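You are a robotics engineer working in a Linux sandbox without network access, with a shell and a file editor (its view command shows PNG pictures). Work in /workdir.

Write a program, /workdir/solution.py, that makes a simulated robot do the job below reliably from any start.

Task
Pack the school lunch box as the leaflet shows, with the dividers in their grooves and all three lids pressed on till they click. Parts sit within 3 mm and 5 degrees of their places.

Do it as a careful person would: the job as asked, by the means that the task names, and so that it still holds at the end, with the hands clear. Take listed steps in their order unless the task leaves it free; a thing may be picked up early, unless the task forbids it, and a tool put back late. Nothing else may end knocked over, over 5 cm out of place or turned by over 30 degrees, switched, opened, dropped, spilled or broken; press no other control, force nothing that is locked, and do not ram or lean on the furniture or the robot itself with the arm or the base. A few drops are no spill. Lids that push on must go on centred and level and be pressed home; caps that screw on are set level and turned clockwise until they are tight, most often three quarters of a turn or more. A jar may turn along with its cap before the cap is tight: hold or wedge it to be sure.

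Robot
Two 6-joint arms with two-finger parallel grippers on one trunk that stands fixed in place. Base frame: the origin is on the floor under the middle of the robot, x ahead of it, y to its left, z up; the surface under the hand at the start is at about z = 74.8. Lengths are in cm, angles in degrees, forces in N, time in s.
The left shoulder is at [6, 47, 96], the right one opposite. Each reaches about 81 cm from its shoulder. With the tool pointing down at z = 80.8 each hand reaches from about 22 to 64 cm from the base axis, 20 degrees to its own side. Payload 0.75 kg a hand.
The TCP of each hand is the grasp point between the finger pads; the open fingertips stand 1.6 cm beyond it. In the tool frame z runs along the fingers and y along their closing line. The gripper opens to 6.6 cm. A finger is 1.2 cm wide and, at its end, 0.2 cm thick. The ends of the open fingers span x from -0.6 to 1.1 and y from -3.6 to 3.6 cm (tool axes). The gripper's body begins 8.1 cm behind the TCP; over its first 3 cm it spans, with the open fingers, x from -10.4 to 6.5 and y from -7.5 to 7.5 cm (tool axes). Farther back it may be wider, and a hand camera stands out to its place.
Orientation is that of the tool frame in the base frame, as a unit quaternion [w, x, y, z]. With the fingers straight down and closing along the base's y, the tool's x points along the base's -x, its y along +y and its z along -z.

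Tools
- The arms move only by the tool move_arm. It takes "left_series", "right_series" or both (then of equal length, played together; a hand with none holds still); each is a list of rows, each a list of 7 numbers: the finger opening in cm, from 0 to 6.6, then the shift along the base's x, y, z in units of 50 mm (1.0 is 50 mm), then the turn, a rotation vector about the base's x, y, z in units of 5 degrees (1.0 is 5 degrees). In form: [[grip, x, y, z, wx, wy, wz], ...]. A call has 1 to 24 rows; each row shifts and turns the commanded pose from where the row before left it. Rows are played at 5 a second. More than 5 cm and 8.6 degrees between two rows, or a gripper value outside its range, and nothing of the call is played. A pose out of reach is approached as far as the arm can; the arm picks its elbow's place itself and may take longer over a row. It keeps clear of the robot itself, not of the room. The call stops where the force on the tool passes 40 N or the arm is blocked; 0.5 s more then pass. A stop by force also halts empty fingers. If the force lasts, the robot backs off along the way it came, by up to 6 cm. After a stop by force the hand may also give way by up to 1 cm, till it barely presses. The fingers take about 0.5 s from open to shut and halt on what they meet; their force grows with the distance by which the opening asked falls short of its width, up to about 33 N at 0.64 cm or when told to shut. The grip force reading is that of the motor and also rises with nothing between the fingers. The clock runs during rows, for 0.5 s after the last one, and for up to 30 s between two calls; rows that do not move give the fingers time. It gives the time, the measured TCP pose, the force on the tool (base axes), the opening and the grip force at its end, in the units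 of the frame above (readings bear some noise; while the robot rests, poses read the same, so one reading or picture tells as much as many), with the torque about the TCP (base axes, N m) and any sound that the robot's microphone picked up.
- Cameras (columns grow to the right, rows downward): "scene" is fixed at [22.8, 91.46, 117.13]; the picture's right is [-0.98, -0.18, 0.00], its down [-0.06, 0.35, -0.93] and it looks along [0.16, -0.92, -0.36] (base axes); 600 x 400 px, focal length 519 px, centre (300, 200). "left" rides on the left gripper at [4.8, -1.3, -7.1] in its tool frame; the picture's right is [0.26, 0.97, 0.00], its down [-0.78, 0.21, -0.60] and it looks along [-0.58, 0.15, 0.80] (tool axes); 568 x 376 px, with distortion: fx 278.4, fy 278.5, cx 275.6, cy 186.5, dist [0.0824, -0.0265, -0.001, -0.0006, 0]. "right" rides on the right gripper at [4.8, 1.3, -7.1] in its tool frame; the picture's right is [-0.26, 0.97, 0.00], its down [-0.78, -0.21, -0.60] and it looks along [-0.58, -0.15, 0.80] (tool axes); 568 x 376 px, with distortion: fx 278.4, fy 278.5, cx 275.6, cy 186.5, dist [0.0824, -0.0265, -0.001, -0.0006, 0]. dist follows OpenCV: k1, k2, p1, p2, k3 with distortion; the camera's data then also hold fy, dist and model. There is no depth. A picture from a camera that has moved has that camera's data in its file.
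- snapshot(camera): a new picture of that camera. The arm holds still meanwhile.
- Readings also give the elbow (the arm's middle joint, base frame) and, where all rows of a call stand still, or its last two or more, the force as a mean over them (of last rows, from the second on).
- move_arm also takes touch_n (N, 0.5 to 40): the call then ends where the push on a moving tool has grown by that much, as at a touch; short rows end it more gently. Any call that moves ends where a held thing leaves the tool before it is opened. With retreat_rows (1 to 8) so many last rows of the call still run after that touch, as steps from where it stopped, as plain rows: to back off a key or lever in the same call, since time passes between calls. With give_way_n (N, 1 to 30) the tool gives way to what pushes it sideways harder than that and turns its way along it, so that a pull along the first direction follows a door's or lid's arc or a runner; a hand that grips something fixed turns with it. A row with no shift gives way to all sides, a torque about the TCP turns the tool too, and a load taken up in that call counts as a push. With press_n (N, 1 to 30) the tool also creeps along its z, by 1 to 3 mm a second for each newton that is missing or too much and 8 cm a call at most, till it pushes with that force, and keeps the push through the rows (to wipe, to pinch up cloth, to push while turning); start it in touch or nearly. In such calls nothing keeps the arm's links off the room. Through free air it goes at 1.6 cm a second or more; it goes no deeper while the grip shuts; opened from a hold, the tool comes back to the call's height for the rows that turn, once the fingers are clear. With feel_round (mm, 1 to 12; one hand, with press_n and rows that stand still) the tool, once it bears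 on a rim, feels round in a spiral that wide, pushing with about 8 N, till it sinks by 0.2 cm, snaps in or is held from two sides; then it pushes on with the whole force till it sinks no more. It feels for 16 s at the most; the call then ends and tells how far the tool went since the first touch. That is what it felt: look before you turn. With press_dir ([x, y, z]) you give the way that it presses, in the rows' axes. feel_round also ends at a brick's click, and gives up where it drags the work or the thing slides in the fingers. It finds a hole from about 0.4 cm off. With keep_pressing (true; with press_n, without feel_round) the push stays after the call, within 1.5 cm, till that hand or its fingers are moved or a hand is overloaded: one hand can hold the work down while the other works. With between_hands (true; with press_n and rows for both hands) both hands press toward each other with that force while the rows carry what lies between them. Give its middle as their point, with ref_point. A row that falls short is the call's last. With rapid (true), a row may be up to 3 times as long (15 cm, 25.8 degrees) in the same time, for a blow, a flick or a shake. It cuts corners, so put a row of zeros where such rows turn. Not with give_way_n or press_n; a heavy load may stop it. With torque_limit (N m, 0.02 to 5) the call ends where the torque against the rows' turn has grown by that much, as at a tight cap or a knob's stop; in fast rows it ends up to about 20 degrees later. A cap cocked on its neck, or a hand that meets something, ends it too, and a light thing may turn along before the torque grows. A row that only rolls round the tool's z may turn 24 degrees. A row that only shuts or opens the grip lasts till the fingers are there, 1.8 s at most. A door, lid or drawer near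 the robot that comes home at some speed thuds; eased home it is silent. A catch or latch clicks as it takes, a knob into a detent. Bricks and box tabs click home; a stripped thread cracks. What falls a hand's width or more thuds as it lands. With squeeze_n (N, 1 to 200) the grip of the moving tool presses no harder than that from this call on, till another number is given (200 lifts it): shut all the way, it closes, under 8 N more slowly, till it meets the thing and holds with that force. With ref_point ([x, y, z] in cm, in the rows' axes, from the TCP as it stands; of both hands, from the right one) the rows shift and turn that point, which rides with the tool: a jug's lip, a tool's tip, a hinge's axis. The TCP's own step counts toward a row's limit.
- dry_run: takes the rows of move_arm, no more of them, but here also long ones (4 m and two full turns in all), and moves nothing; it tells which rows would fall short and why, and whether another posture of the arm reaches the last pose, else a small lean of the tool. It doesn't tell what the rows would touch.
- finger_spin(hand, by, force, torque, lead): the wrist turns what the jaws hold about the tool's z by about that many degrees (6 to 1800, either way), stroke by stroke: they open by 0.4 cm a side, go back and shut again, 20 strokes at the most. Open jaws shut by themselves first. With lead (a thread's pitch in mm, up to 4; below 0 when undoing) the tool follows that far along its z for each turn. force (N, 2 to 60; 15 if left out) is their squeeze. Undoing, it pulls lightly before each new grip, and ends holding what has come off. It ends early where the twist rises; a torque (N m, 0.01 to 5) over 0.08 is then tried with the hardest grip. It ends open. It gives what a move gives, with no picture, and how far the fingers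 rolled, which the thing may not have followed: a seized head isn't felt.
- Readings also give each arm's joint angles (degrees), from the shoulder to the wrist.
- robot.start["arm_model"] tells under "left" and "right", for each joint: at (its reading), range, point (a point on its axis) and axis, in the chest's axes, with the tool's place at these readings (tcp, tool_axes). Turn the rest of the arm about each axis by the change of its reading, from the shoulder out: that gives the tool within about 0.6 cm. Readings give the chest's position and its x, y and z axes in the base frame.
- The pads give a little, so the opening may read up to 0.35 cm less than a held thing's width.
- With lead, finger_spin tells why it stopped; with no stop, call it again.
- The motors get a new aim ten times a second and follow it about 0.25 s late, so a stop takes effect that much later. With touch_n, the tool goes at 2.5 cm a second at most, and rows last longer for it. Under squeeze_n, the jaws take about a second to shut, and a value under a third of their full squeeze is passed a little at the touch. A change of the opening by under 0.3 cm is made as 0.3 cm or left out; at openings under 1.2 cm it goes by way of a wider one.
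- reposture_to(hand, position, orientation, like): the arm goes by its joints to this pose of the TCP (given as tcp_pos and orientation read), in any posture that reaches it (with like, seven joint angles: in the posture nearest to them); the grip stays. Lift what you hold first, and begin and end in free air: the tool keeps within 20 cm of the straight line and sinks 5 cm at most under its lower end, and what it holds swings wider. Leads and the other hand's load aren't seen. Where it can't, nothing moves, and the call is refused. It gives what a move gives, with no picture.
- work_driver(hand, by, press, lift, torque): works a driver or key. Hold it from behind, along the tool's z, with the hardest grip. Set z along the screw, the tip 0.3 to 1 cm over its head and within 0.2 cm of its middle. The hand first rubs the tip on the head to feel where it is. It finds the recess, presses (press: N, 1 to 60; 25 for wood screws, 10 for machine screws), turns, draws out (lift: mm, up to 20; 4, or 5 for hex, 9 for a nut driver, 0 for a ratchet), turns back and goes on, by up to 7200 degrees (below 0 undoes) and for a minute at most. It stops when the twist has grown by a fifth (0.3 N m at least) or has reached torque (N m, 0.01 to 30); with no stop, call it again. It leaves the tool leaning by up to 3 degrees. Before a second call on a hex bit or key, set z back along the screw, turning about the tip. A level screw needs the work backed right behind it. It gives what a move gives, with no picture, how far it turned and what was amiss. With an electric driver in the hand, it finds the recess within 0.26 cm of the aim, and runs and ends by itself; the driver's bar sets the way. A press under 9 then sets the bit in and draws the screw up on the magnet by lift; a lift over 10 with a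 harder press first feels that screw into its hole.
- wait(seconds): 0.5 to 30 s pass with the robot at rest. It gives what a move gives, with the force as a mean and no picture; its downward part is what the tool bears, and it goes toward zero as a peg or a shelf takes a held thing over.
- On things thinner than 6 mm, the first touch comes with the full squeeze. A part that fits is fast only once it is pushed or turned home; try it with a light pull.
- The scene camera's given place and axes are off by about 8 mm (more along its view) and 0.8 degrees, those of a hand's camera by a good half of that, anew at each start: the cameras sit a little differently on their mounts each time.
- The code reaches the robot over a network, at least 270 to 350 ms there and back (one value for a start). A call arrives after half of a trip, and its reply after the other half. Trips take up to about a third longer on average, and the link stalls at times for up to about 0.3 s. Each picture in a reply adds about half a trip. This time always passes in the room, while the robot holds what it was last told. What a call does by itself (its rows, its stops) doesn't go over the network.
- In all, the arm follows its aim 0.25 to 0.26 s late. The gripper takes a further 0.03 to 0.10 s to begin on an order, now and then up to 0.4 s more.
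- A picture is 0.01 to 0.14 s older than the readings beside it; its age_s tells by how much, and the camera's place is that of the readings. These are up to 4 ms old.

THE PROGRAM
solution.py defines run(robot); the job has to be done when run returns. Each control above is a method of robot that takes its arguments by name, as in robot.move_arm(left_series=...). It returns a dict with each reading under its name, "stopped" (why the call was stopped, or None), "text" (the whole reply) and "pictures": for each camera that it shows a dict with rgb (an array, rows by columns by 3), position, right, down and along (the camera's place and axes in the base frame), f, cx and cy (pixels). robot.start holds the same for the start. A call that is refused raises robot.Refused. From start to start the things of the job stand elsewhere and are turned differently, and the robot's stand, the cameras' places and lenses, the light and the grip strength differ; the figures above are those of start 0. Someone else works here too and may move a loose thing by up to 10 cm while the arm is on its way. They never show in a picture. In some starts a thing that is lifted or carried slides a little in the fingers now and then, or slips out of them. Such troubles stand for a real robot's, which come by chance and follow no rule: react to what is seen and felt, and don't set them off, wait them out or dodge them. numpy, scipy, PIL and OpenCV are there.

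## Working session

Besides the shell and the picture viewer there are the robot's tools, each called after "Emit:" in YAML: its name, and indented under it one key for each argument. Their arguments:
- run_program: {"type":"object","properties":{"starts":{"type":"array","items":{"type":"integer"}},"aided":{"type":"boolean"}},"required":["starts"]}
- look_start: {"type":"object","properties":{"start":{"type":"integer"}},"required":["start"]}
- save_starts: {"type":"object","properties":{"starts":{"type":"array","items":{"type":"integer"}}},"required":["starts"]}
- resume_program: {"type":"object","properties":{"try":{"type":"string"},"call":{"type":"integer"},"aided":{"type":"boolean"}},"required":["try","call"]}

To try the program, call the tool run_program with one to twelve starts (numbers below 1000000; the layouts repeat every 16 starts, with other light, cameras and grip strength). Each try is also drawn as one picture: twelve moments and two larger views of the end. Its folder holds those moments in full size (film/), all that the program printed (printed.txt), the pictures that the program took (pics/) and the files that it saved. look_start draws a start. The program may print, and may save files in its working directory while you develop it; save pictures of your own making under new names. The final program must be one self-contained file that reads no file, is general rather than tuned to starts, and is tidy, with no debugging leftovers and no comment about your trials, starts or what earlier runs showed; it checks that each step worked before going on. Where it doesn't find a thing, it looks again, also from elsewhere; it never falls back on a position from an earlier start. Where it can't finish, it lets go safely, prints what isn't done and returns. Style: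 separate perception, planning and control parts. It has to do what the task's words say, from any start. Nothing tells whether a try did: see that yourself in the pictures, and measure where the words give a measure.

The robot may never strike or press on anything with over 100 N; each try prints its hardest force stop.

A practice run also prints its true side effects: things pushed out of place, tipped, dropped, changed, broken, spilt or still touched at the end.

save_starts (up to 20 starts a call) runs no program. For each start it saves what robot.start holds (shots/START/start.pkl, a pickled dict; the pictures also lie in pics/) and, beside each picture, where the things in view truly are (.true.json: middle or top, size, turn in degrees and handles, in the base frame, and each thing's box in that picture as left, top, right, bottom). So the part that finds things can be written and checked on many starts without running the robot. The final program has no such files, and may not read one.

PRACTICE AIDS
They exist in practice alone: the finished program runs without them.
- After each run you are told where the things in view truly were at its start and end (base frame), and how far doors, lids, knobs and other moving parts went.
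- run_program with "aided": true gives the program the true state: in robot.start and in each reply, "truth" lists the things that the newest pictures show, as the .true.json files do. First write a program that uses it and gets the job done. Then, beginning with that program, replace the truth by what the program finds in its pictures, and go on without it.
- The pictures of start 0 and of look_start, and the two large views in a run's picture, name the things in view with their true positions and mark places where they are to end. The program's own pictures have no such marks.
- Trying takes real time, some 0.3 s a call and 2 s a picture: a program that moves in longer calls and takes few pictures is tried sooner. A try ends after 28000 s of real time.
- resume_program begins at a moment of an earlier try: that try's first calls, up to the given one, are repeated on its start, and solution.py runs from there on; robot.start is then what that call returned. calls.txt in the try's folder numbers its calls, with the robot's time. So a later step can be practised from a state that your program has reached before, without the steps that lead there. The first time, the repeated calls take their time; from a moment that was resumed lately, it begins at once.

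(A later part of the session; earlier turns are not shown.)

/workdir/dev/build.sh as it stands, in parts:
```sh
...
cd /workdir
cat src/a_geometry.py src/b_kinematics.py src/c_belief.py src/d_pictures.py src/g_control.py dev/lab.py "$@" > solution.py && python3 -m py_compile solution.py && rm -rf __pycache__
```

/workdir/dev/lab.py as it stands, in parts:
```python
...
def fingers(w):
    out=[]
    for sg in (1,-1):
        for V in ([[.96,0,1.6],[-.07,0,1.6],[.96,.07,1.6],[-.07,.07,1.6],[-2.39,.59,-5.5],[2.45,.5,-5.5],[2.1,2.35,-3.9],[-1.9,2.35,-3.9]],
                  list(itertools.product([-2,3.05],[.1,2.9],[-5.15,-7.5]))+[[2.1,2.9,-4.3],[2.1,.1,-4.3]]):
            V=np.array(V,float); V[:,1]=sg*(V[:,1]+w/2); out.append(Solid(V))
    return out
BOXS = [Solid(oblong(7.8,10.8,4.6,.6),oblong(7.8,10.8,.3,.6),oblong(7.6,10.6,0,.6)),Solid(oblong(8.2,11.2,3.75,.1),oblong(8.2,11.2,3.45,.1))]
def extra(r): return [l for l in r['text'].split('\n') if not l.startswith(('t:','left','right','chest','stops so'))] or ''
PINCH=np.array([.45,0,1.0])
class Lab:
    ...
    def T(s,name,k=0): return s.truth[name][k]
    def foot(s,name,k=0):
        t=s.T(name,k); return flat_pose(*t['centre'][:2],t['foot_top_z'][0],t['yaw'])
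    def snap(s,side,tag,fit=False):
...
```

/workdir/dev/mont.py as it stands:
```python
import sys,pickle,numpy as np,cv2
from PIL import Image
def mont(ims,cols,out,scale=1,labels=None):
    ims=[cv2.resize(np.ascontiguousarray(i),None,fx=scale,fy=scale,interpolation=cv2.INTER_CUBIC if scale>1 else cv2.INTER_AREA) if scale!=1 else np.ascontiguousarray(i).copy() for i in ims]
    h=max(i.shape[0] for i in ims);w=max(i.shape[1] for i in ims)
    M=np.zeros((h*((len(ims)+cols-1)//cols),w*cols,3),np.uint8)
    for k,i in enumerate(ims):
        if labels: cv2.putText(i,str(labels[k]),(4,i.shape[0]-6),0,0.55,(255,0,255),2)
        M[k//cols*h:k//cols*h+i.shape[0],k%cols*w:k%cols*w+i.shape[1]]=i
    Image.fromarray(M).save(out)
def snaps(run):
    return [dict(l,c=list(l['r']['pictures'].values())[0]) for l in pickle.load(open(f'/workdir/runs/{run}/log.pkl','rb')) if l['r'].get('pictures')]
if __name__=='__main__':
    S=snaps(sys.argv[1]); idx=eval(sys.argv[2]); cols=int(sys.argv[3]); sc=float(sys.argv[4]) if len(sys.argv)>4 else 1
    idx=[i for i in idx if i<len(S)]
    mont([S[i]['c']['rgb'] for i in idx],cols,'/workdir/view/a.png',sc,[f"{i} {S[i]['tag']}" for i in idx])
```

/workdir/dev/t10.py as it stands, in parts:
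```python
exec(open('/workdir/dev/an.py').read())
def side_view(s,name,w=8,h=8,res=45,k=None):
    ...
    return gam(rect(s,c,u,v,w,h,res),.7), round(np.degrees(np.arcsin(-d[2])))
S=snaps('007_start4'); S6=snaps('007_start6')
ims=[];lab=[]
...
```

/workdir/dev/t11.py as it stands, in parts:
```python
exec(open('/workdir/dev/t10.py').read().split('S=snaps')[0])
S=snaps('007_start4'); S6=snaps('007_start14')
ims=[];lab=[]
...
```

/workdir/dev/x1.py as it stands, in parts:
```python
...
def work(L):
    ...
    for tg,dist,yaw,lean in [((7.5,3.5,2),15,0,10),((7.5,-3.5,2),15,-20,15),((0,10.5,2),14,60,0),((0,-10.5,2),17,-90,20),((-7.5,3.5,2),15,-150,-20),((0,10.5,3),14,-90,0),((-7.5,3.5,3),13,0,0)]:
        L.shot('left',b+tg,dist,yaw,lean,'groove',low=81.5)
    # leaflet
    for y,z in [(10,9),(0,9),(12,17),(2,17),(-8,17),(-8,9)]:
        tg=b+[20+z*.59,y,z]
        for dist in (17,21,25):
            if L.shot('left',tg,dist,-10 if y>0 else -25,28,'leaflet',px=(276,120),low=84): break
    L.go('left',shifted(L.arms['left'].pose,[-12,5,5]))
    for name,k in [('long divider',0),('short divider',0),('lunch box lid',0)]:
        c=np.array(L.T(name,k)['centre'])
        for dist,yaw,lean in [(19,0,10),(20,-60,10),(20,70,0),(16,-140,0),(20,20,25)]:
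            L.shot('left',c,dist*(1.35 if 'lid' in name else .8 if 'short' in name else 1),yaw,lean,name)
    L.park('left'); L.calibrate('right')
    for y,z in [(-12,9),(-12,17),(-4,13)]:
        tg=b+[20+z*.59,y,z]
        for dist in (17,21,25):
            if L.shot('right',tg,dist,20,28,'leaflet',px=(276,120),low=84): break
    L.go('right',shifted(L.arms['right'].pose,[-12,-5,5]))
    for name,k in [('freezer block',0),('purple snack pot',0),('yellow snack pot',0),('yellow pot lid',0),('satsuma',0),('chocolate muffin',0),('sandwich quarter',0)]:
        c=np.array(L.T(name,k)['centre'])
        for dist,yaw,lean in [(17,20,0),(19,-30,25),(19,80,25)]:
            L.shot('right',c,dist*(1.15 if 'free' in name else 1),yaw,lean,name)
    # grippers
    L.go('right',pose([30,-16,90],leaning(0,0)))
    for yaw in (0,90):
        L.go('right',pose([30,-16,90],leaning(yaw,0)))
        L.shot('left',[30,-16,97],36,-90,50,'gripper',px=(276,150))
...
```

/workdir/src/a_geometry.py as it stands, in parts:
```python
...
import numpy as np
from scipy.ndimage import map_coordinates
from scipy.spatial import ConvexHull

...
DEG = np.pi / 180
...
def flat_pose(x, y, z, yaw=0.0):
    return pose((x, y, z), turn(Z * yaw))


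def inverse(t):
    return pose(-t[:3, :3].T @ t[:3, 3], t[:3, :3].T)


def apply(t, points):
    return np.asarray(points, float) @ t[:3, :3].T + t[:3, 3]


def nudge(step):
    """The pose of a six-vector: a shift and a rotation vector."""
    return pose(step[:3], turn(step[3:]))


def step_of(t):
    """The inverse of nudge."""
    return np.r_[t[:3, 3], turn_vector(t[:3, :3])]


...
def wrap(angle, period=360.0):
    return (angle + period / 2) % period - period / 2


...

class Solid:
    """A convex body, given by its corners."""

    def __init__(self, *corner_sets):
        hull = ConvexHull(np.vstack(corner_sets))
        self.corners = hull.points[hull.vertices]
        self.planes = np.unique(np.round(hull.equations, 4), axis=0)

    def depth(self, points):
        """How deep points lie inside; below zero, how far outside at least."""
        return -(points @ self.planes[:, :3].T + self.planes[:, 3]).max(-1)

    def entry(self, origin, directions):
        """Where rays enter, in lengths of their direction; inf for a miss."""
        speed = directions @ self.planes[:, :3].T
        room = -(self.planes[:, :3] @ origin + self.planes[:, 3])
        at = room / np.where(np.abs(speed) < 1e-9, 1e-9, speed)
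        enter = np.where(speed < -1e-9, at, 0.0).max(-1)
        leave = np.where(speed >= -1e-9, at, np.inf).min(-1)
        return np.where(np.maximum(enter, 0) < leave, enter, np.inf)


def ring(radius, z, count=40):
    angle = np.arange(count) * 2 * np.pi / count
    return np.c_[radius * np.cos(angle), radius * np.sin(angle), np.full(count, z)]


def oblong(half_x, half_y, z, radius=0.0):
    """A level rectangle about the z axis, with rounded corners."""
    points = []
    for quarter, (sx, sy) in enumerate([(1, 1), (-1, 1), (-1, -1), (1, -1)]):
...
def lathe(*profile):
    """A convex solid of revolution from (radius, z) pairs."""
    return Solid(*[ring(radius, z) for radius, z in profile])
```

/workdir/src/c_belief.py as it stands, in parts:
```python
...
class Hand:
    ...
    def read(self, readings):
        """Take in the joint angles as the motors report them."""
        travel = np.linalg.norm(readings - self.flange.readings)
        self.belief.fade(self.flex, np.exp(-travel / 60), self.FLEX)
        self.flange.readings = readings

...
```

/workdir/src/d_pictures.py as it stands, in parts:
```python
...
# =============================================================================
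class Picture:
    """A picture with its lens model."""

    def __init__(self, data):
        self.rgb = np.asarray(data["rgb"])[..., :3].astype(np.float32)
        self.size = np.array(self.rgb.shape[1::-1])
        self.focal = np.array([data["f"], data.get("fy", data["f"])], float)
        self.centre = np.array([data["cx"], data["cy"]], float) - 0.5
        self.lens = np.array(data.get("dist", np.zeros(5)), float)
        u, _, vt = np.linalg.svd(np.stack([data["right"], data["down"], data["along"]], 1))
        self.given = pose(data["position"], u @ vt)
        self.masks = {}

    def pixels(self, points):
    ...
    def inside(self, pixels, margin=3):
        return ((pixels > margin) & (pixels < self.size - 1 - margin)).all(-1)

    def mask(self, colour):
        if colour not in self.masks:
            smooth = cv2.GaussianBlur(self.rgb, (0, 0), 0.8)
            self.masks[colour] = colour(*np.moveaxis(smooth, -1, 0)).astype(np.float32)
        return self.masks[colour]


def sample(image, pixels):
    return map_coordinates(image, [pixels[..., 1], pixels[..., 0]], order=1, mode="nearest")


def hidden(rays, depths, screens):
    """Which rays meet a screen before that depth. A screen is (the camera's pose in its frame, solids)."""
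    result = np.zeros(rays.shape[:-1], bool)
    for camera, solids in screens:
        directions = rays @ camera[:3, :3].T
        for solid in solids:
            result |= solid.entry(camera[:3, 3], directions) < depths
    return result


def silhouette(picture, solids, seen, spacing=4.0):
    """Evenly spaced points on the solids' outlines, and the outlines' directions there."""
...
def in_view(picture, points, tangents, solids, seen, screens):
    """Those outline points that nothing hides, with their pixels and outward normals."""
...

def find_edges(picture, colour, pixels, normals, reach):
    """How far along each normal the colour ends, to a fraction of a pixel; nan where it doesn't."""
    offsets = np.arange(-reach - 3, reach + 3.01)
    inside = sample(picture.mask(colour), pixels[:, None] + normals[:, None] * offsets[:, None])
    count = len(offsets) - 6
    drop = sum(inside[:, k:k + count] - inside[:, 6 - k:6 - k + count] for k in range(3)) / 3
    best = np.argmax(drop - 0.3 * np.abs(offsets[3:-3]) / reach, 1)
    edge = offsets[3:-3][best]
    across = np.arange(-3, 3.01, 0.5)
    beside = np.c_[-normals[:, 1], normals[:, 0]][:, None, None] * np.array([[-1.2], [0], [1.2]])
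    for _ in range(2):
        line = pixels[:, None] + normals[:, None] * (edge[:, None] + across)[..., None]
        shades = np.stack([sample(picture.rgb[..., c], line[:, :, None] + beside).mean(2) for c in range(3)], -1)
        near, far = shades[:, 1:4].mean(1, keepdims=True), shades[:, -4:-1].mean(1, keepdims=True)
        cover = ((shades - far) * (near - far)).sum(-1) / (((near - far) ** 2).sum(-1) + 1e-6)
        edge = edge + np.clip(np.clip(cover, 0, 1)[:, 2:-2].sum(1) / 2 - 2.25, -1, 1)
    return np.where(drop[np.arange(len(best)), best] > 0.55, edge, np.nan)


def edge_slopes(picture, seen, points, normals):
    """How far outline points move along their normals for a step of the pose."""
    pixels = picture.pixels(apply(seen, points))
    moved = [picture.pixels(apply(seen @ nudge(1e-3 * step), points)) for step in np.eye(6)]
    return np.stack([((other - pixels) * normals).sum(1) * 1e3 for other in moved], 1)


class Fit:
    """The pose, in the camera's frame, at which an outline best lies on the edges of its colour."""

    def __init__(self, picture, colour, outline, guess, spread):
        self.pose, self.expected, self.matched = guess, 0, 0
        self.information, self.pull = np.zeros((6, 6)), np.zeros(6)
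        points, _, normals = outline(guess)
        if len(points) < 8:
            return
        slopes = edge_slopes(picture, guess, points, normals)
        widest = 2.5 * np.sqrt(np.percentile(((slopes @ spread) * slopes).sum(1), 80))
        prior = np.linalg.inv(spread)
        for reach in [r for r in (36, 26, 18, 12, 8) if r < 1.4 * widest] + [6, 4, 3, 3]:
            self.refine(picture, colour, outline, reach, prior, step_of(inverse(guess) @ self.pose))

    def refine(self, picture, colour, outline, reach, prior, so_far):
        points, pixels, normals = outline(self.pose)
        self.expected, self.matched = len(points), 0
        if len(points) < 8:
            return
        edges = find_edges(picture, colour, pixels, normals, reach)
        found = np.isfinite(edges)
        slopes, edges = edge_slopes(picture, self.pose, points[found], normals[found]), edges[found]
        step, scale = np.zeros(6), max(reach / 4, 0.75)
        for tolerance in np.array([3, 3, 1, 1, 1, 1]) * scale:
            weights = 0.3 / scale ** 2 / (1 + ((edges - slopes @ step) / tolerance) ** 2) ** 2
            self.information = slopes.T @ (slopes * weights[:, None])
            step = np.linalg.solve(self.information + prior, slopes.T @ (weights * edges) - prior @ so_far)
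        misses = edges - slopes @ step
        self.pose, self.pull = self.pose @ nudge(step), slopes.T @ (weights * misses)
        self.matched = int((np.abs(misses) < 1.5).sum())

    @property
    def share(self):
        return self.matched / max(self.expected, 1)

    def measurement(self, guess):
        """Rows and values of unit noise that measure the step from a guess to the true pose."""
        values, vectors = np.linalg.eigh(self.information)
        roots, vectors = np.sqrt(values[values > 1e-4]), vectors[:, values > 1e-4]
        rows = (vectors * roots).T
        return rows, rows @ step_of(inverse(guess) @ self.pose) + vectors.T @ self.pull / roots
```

```bash
cd /workdir; cp -r src src_old; python3 - <<'E'
import re
p='src/a_geometry.py'; s=open(p).read()
a=s.index('class Solid:'); b=s.index('def ring(')
s=s[:a]+'''class Solid:
    """A convex body, given by its corners."""

    def __init__(self, *corner_sets):
        hull = ConvexHull(np.vstack(corner_sets))
        self.corners = hull.points[hull.vertices]
        self.planes = np.unique(np.round(hull.equations, 3), axis=0)
        self.middle = (self.corners.min(0) + self.corners.max(0)) / 2
        self.radius = np.linalg.norm(self.corners - self.middle, axis=1).max()

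    def distance(self, points):
        """How far outside points lie at least; below zero, how deep inside."""
        return (points @ self.planes[:, :3].T + self.planes[:, 3]).max(-1)

    def entry(self, origin, directions):
        """Where rays enter, in lengths of their direction; inf for a miss."""
        result = np.full(directions.shape[:-1], np.inf)
        toward = self.middle - origin
        near = (directions @ toward) ** 2 > (toward @ toward - self.radius ** 2) * (directions ** 2).sum(-1)
        if near.any():
            speed = directions[near] @ self.planes[:, :3].T
            room = -(self.planes[:, :3] @ origin + self.planes[:, 3])
            at = room / np.where(np.abs(speed) < 1e-9, 1e-9, speed)
            enter = np.where(speed < -1e-9, at, 0.0).max(-1)
            leave = np.where(speed >= -1e-9, at, np.inf).min(-1)
            result[near] = np.where(np.maximum(enter, 0) < leave, enter, np.inf)
        return result


'''+s[b:]
s=s.rstrip('\n')+'''


def slab(half_x, half_y, bottom, top, radius=0.0, bevel=0.0):
    """A level plate with rounded corners and bevelled edges."""
    layers = [(bevel, bottom), (0, bottom + bevel), (0, top - bevel), (bevel, top)]
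    return Solid(*[oblong(half_x - inset, half_y - inset, z, max(radius - inset, 0)) for inset, z in layers])
'''
open(p,'w').write(s)

p='src/d_pictures.py'; s=open(p).read()
s=s.replace('''class Picture:
    """A picture with its lens model."""
''','''class Colour:
    """A soft test of hue, saturation and brightness: each rises, holds and falls over four values."""

    def __init__(self, hue, saturation, brightness):
        self.limits = [hue] + [tuple(limits) + (300, 301)[:4 - len(limits)] for limits in (saturation, brightness)]

    def __call__(self, hsv):
        middle = np.mean(self.limits[0])
        hue = wrap(hsv[..., 0] - middle) + middle
        hue, saturation, brightness = [np.interp(value, limits, [0, 1, 1, 0]) for value, limits
                                       in zip((hue, hsv[..., 1], hsv[..., 2]), self.limits)]
        return np.maximum(hue, np.interp(hsv[..., 1], [0.05, 0.12], [1, 0])) * saturation * brightness


class Picture:
    """A picture with its lens model."""
''')
s=s.replace('''        self.masks = {}
''','''        smooth = cv2.GaussianBlur(self.rgb, (0, 0), 0.8)
        self.hsv, self.tones = cv2.cvtColor(smooth, cv2.COLOR_RGB2HSV), np.sqrt(smooth)
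        self.masks = {}
''')
s=s.replace('''            smooth = cv2.GaussianBlur(self.rgb, (0, 0), 0.8)
            self.masks[colour] = colour(*np.moveaxis(smooth, -1, 0)).astype(np.float32)
''','''            self.masks[colour] = colour(self.hsv).astype(np.float32)
''')
a=s.index('def sample('); b=s.index('def hidden(')
s=s[:a]+'''def sample(image, pixels):
    """An image's values between its pixels."""
    spots = pixels.reshape(len(pixels), -1, 2).astype(np.float32)
    values = cv2.remap(image, spots[..., 0], spots[..., 1], cv2.INTER_LINEAR, borderMode=cv2.BORDER_REPLICATE)
    return values.reshape(pixels.shape[:-1] + image.shape[2:])


'''+s[b:]
a=s.index('def find_edges('); b=s.index('def edge_slopes(')
s=s[:a]+'''def find_edges(picture, colour, pixels, normals, reach):
    """How far along each normal the colour ends, to a fraction of a pixel; nan where it doesn't."""
    offsets = np.arange(-reach - 3, reach + 3.01)
    line = pixels[:, None] + normals[:, None] * offsets[:, None]
    like, tones = sample(picture.mask(colour), line), sample(picture.tones, line)
    inner, outer = np.maximum(like[:, :-6], like[:, 1:-5]), np.minimum(like[:, 6:], like[:, 5:-1])
    step = np.linalg.norm(tones[:, 1:-5] + tones[:, 2:-4] - tones[:, 5:-1] - tones[:, 4:-2], axis=-1) / 2
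    score = step / (step + 1.2) * np.sqrt(inner) * (1 - 0.65 * outer)
    best = np.argmax(score * (1 - 0.35 * np.abs(offsets[3:-3]) / reach), 1)
    edge = offsets[3:-3][best]
    across = np.arange(-3, 3.01, 0.5)
    beside = np.c_[-normals[:, 1], normals[:, 0]][:, None, None] * np.array([[-1.2], [0], [1.2]])
    for _ in range(2):
        line = pixels[:, None] + normals[:, None] * (edge[:, None] + across)[..., None]
        shades = sample(picture.rgb, line[:, :, None] + beside).mean(2)
        near, far = shades[:, 1:4].mean(1, keepdims=True), shades[:, -4:-1].mean(1, keepdims=True)
        cover = ((shades - far) * (near - far)).sum(-1) / (((near - far) ** 2).sum(-1) + 1e-6)
        edge = edge + np.clip(np.clip(cover, 0, 1)[:, 2:-2].sum(1) / 2 - 2.25, -1, 1)
    return np.where(score[np.arange(len(best)), best] > 0.25, edge, np.nan)


'''+s[b:]
a=s.index('class Fit:'); b=s.index('    @property\n    def share')
s=s[:a]+'''class Fit:
    """The pose, in the camera's frame, at which outlines best lie on the edges of their colours.

    outlines(pose) lists a colour, points, pixels and normals for each part in view."""

    def __init__(self, picture, outlines, guess, spread):
        self.pose, self.expected, self.matched = guess, 0, 0
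        self.information, self.pull = np.zeros((6, 6)), np.zeros(6)
        parts = outlines(guess)
        if sum(len(part[1]) for part in parts) < 8:
            return
        slopes = np.vstack([edge_slopes(picture, guess, points, normals) for _, points, _, normals in parts])
        widest = 2.5 * np.sqrt(np.percentile(((slopes @ spread) * slopes).sum(1), 80))
        prior = np.linalg.inv(spread)
        for reach in [r for r in (36, 26, 18, 12, 8) if r < 1.4 * widest] + [6, 4, 3, 3]:
            self.refine(picture, parts, reach, prior, step_of(inverse(guess) @ self.pose))
            parts = outlines(self.pose)

    def refine(self, picture, parts, reach, prior, so_far):
        self.expected, self.matched = sum(len(part[1]) for part in parts), 0
        if self.expected < 8:
            return
        edges = np.concatenate([find_edges(picture, colour, pixels, normals, reach)
                                for colour, _, pixels, normals in parts])
        slopes = np.vstack([edge_slopes(picture, self.pose, points, normals) for _, points, _, normals in parts])
        slopes, edges = slopes[np.isfinite(edges)], edges[np.isfinite(edges)]
        step, scale = np.zeros(6), max(reach / 4, 0.75)
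        for tolerance in np.array([3, 3, 1, 1, 1, 1]) * scale:
            weights = 0.3 / scale ** 2 / (1 + ((edges - slopes @ step) / tolerance) ** 2) ** 2
            self.information = slopes.T @ (slopes * weights[:, None])
            step = np.linalg.solve(self.information + prior, slopes.T @ (weights * edges) - prior @ so_far)
        misses = edges - slopes @ step
        self.pose, self.pull = self.pose @ nudge(step), slopes.T @ (weights * misses)
        self.matched = int((np.abs(misses) < 1.5).sum())

'''+s[b:]
open(p,'w').write(s)
p='src/a_geometry.py'; s=open(p).read(); s=s.replace('from scipy.ndimage import map_coordinates\n',''); open(p,'w').write(s)
E
cat > dev/an.py <<'E'
import sys,os,pickle; sys.path.insert(0,'/workdir/dev')
for f in sorted(os.listdir('/workdir/src')):
    if f.endswith('.py'): exec(compile(open(f'/workdir/src/{f}').read(),f,'exec'))
from mont import mont, snaps
np.set_printoptions(precision=2,suppress=True,linewidth=180)
def rect(s,o,u,v,w,h,res=40,frame=np.eye(4)):
    p=Picture(s['c']); U,V=np.meshgrid((np.arange(w*res)+.5)/res-w/2,(np.arange(h*res)+.5)/res-h/2)
    P=np.asarray(o)+U[...,None]*np.asarray(u)+V[...,None]*np.asarray(v)
    m=p.pixels(apply(inverse(s['cam'])@frame,P)).astype(np.float32)
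    return cv2.remap(s['c']['rgb'],m[...,0],m[...,1],cv2.INTER_CUBIC)
def gam(im,g=.55): return (255*(im/255.)**g).astype(np.uint8)
def overlay(p,parts,size=380,reach=3):
    px=np.vstack([q[2] for q in parts]) if parts else np.array([[100,100],[400,300.]])
    lo,hi=px.min(0)-10,px.max(0)+10; k=size/(hi-lo).max(); M=np.array([[k,0,-k*lo[0]],[0,k,-k*lo[1]]])
    im=cv2.warpAffine(gam(p.rgb,.75),M,(size,size),flags=cv2.INTER_CUBIC)
    for c,P,x,n in parts:
        e=find_edges(p,c,x,n,reach)
        for a,b in zip(x,e):
            cv2.circle(im,tuple(np.round((a-lo)*k*8).astype(int).tolist()),10,(0,255,0) if abs(b)<1.5 else (255,0,0),-1,cv2.LINE_AA,3)
    return im
E
cat > dev/t12.py <<'E'
exec(open('/workdir/dev/an.py').read())
from scipy.optimize import least_squares
src=open('/workdir/dev/lab.py').read(); exec(src[src.index('FL ='):src.index('def extra')])
TEAL=Colour((150,165,198,207),(.12,.28),(8,20)); PALE=Colour((150,165,205,215),(.08,.18),(8,20))
BLUE=Colour((194,203,228,240),(.15,.35),(20,40)); PURPLE=Colour((232,248,292,310),(.1,.3),(8,20))
YELLOW=Colour((34,43,64,72),(.15,.35),(25,50)); GREEN=Colour((56,64,105,130),(.15,.35),(15,30))
ORANGE=Colour((12,20,46,54),(.4,.7),(40,110)); CREAM=Colour((15,28,66,80),(-1,0,.35,.6),(70,150))
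BROWN=Colour((-50,-35,18,28),(.12,.3),(0,5,130,230))
def ell(a,c,z0,lo=-90,n=13): return [(max(a*np.cos(t*DEG),.01),z0+c*np.sin(t*DEG)) for t in np.linspace(lo,90,n)]
M={'purple snack pot':(lambda v:([(PURPLE,[lathe((v[0]-.15,0),(v[0],.15),(v[1],4.0)),lathe((v[2]-.1,v[3]-.15),(v[2],v[3]),(v[4],4.9),(v[4]-.1,5.0))])],[]),[2.2,2.45,2.75,4.2,2.58],0),
 'yellow snack pot':(lambda v:([(YELLOW,[lathe((v[0]-.15,0),(v[0],.15),(v[1],4.0)),lathe((v[2]-.1,v[3]-.15),(v[2],v[3]),(v[4],4.9),(v[4]-.1,5.0))])],[]),[2.2,2.45,2.75,4.2,2.58],0),
 'yellow pot lid':(lambda v:([(YELLOW,[lathe((v[0],0),(v[1],1.2-v[2]),(v[1]-v[2],1.2))])],[]),[2.8,2.85,.1],0),
 'satsuma':(lambda v:([(ORANGE,[lathe(*ell(v[0],v[1],v[2],n=17))])],[]),[2.7,2.05,2.05],0),
 'chocolate muffin':(lambda v:([(BROWN,[lathe((v[0],0),(v[1],2.8)),lathe(*ell(v[2],v[3],v[4],0,8),(2.4,v[4]-.4))])],[]),[1.7,2.35,2.7,1.6,3.1],0),
 'sandwich quarter':(lambda v:([(CREAM,[slab(v[0],v[1],0,v[2],.3,.1),slab(v[0],v[1],v[3],v[4],.3,.1)])],[slab(v[0]-.05,v[1]-.05,v[2],v[3],.3)]),[3.1,2.6,.95,1.85,2.8],90),
 'freezer block':(lambda v:([(BLUE,[slab(v[0],v[1],0,v[2],v[3],v[4])])],[]),[6.8,2.7,1.55,.5,.25],90),
 'lunch box lid':(lambda v:([(PALE,[slab(v[0],v[1],0,v[2],.15)]),(GREEN,[slab(v[3],v[4],v[2],v[5],.3,.15)])],[]),[11.15,8.15,2.8,3.5,.65,5.0],0)}
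SS=[s for r in ('007_start4','007_start6','007_start14') for s in snaps(r)]
ims=[];lab=[]
for name,(mk,v0,dy) in M.items():
    v=np.array(v0,float); data=[]
    for s in SS:
        if s['tag']!=name: continue
        ts=[t for t in s['r']['truth'] if t['name']==name]; cam=s['cam']
        if not ts: continue
        t=min(ts,key=lambda t:np.linalg.norm(np.array(t['centre'])-cam[:3,3]))
        if t['tilt']>1: continue
        data.append([Picture(s['c']),inverse(cam)@flat_pose(*t['centre'][:2],t['foot_top_z'][0],t['yaw']+dy),[(inverse(s['tool'])@cam,fingers(s['opening']))]])
    def outl(p,scr,m):
        def f(T):
            out=[]
            for c,sol in m[0]:
                r=in_view(p,*silhouette(p,sol,T,3.),sol,T,scr+[(inverse(T),m[1]+[x for _,o in m[0] if o is not sol for x in o])])
                if len(r[0]): out.append((c,*r))
            return out
        return f
    sp=np.diag([.3,.3,.08,.3,.3,1.])**2
    for it in range(3):
        m=mk(v); fits=[Fit(p,outl(p,scr,m),g,sp) for p,g,scr in data]
        H=np.eye(len(v))/.3**2; b=-H@(v-v0); vs=[mk(v+.02*e) for e in np.eye(len(v))]
        for f,(p,g,scr) in zip(fits,data):
            if f.share<.6 or f.expected<40: continue
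            A=[];B=[];r=[]
            for k,(c,sol) in enumerate(m[0]):
                P,x,n=in_view(p,*silhouette(p,sol,f.pose,3.),sol,f.pose,scr+[(inverse(f.pose),m[1]+[x for _,o in m[0] if o is not sol for x in o])])
                if not len(P): continue
                e=find_edges(p,c,x,n,3); ok=np.abs(e)<1.5; cols=[]
                for mm in vs:
                    Q,_=silhouette(p,mm[0][k][1],f.pose,.25); y=p.pixels(apply(f.pose,Q)); j=np.argmin(((x[:,None]-y)**2).sum(-1),1); cols.append(((y[j]-x)*n).sum(1)/.02)
                A.append(np.array(cols).T[ok]); B.append(edge_slopes(p,f.pose,P,n)[ok]); r.append(e[ok])
            A,B,r=np.vstack(A),np.vstack(B),np.concatenate(r); so=step_of(inverse(g)@f.pose); Pi=np.linalg.inv(sp); K=np.linalg.inv(B.T@B+Pi)
            H+=A.T@A-A.T@B@K@B.T@A; b+=A.T@r-A.T@B@K@(B.T@r-Pi@so)
        v=v+np.linalg.solve(H,b)
    print(name,v,np.sqrt(np.diag(np.linalg.inv(H))),[f'{f.matched}/{f.expected}' for f in fits])
    good=[(f,d) for f,d in zip(fits,data) if f.expected>60]
    for f,(p,g,scr) in [good[-1],min(good,key=lambda a:a[0].share)]: ims.append(overlay(p,outl(p,scr,mk(v))(f.pose))); lab.append(name)
mont(ims,4,'view/a.png',1,lab)
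E
time python3 dev/t12.py
```

```text
purple snack pot [2.29 2.54 2.77 4.09 2.56] [0.01 0.01 0.01 0.03 0.01] ['99/112', '100/107', '103/105', '112/112', '101/106', '108/108', '108/108']
yellow snack pot [2.32 2.53 2.79 4.11 2.56] [0.01 0.01 0.01 0.02 0.01] ['113/114', '94/108', '106/106', '113/113', '106/106', '108/108', '112/112', '107/107', '106/106']
yellow pot lid [2.84 2.86 0.11] [0.01 0.01 0.02] ['105/105', '90/90', '89/89', '104/104', '88/88', '89/89', '105/105', '89/89', '87/87']
satsuma [2.74 2.32 1.96] [0.02 0.02 0.1 ] ['80/100', '79/86', '86/86', '99/99', '86/86', '86/86', '99/99', '87/87', '85/85']
chocolate muffin [1.85 2.57 2.7  1.68 2.92] [0.02 0.02 0.01 0.03 0.03] ['90/100', '75/90', '85/93', '99/99', '90/91', '92/92', '98/98', '91/93', '91/92']
sandwich quarter [3.13 2.62 1.05 1.78 2.63] [0.01 0.01 0.22 0.04 0.03] ['132/132', '80/115', '0/0', '75/75', '112/112', '0/0', '131/131', '109/114']
freezer block [6.81 2.69 1.5  0.48 0.27] [0.03 0.01 0.11 0.02 0.06] ['174/174', '156/159', '147/147', '187/187', '156/156', '145/145', '149/149']
lunch box lid [11.06  8.13  3.01  3.7   0.75  4.95] [0.04 0.03 0.05 0.03 0.01 0.05] ['91/91', '76/76', '77/77', '117/117', '80/84', '75/75', '76/76', '76/76', '108/108', '61/61', '88/105', '217/230', '217/230', '207/246', '175/204']
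real	0m15.692s
user	0m15.240s
sys	0m0.591s
```

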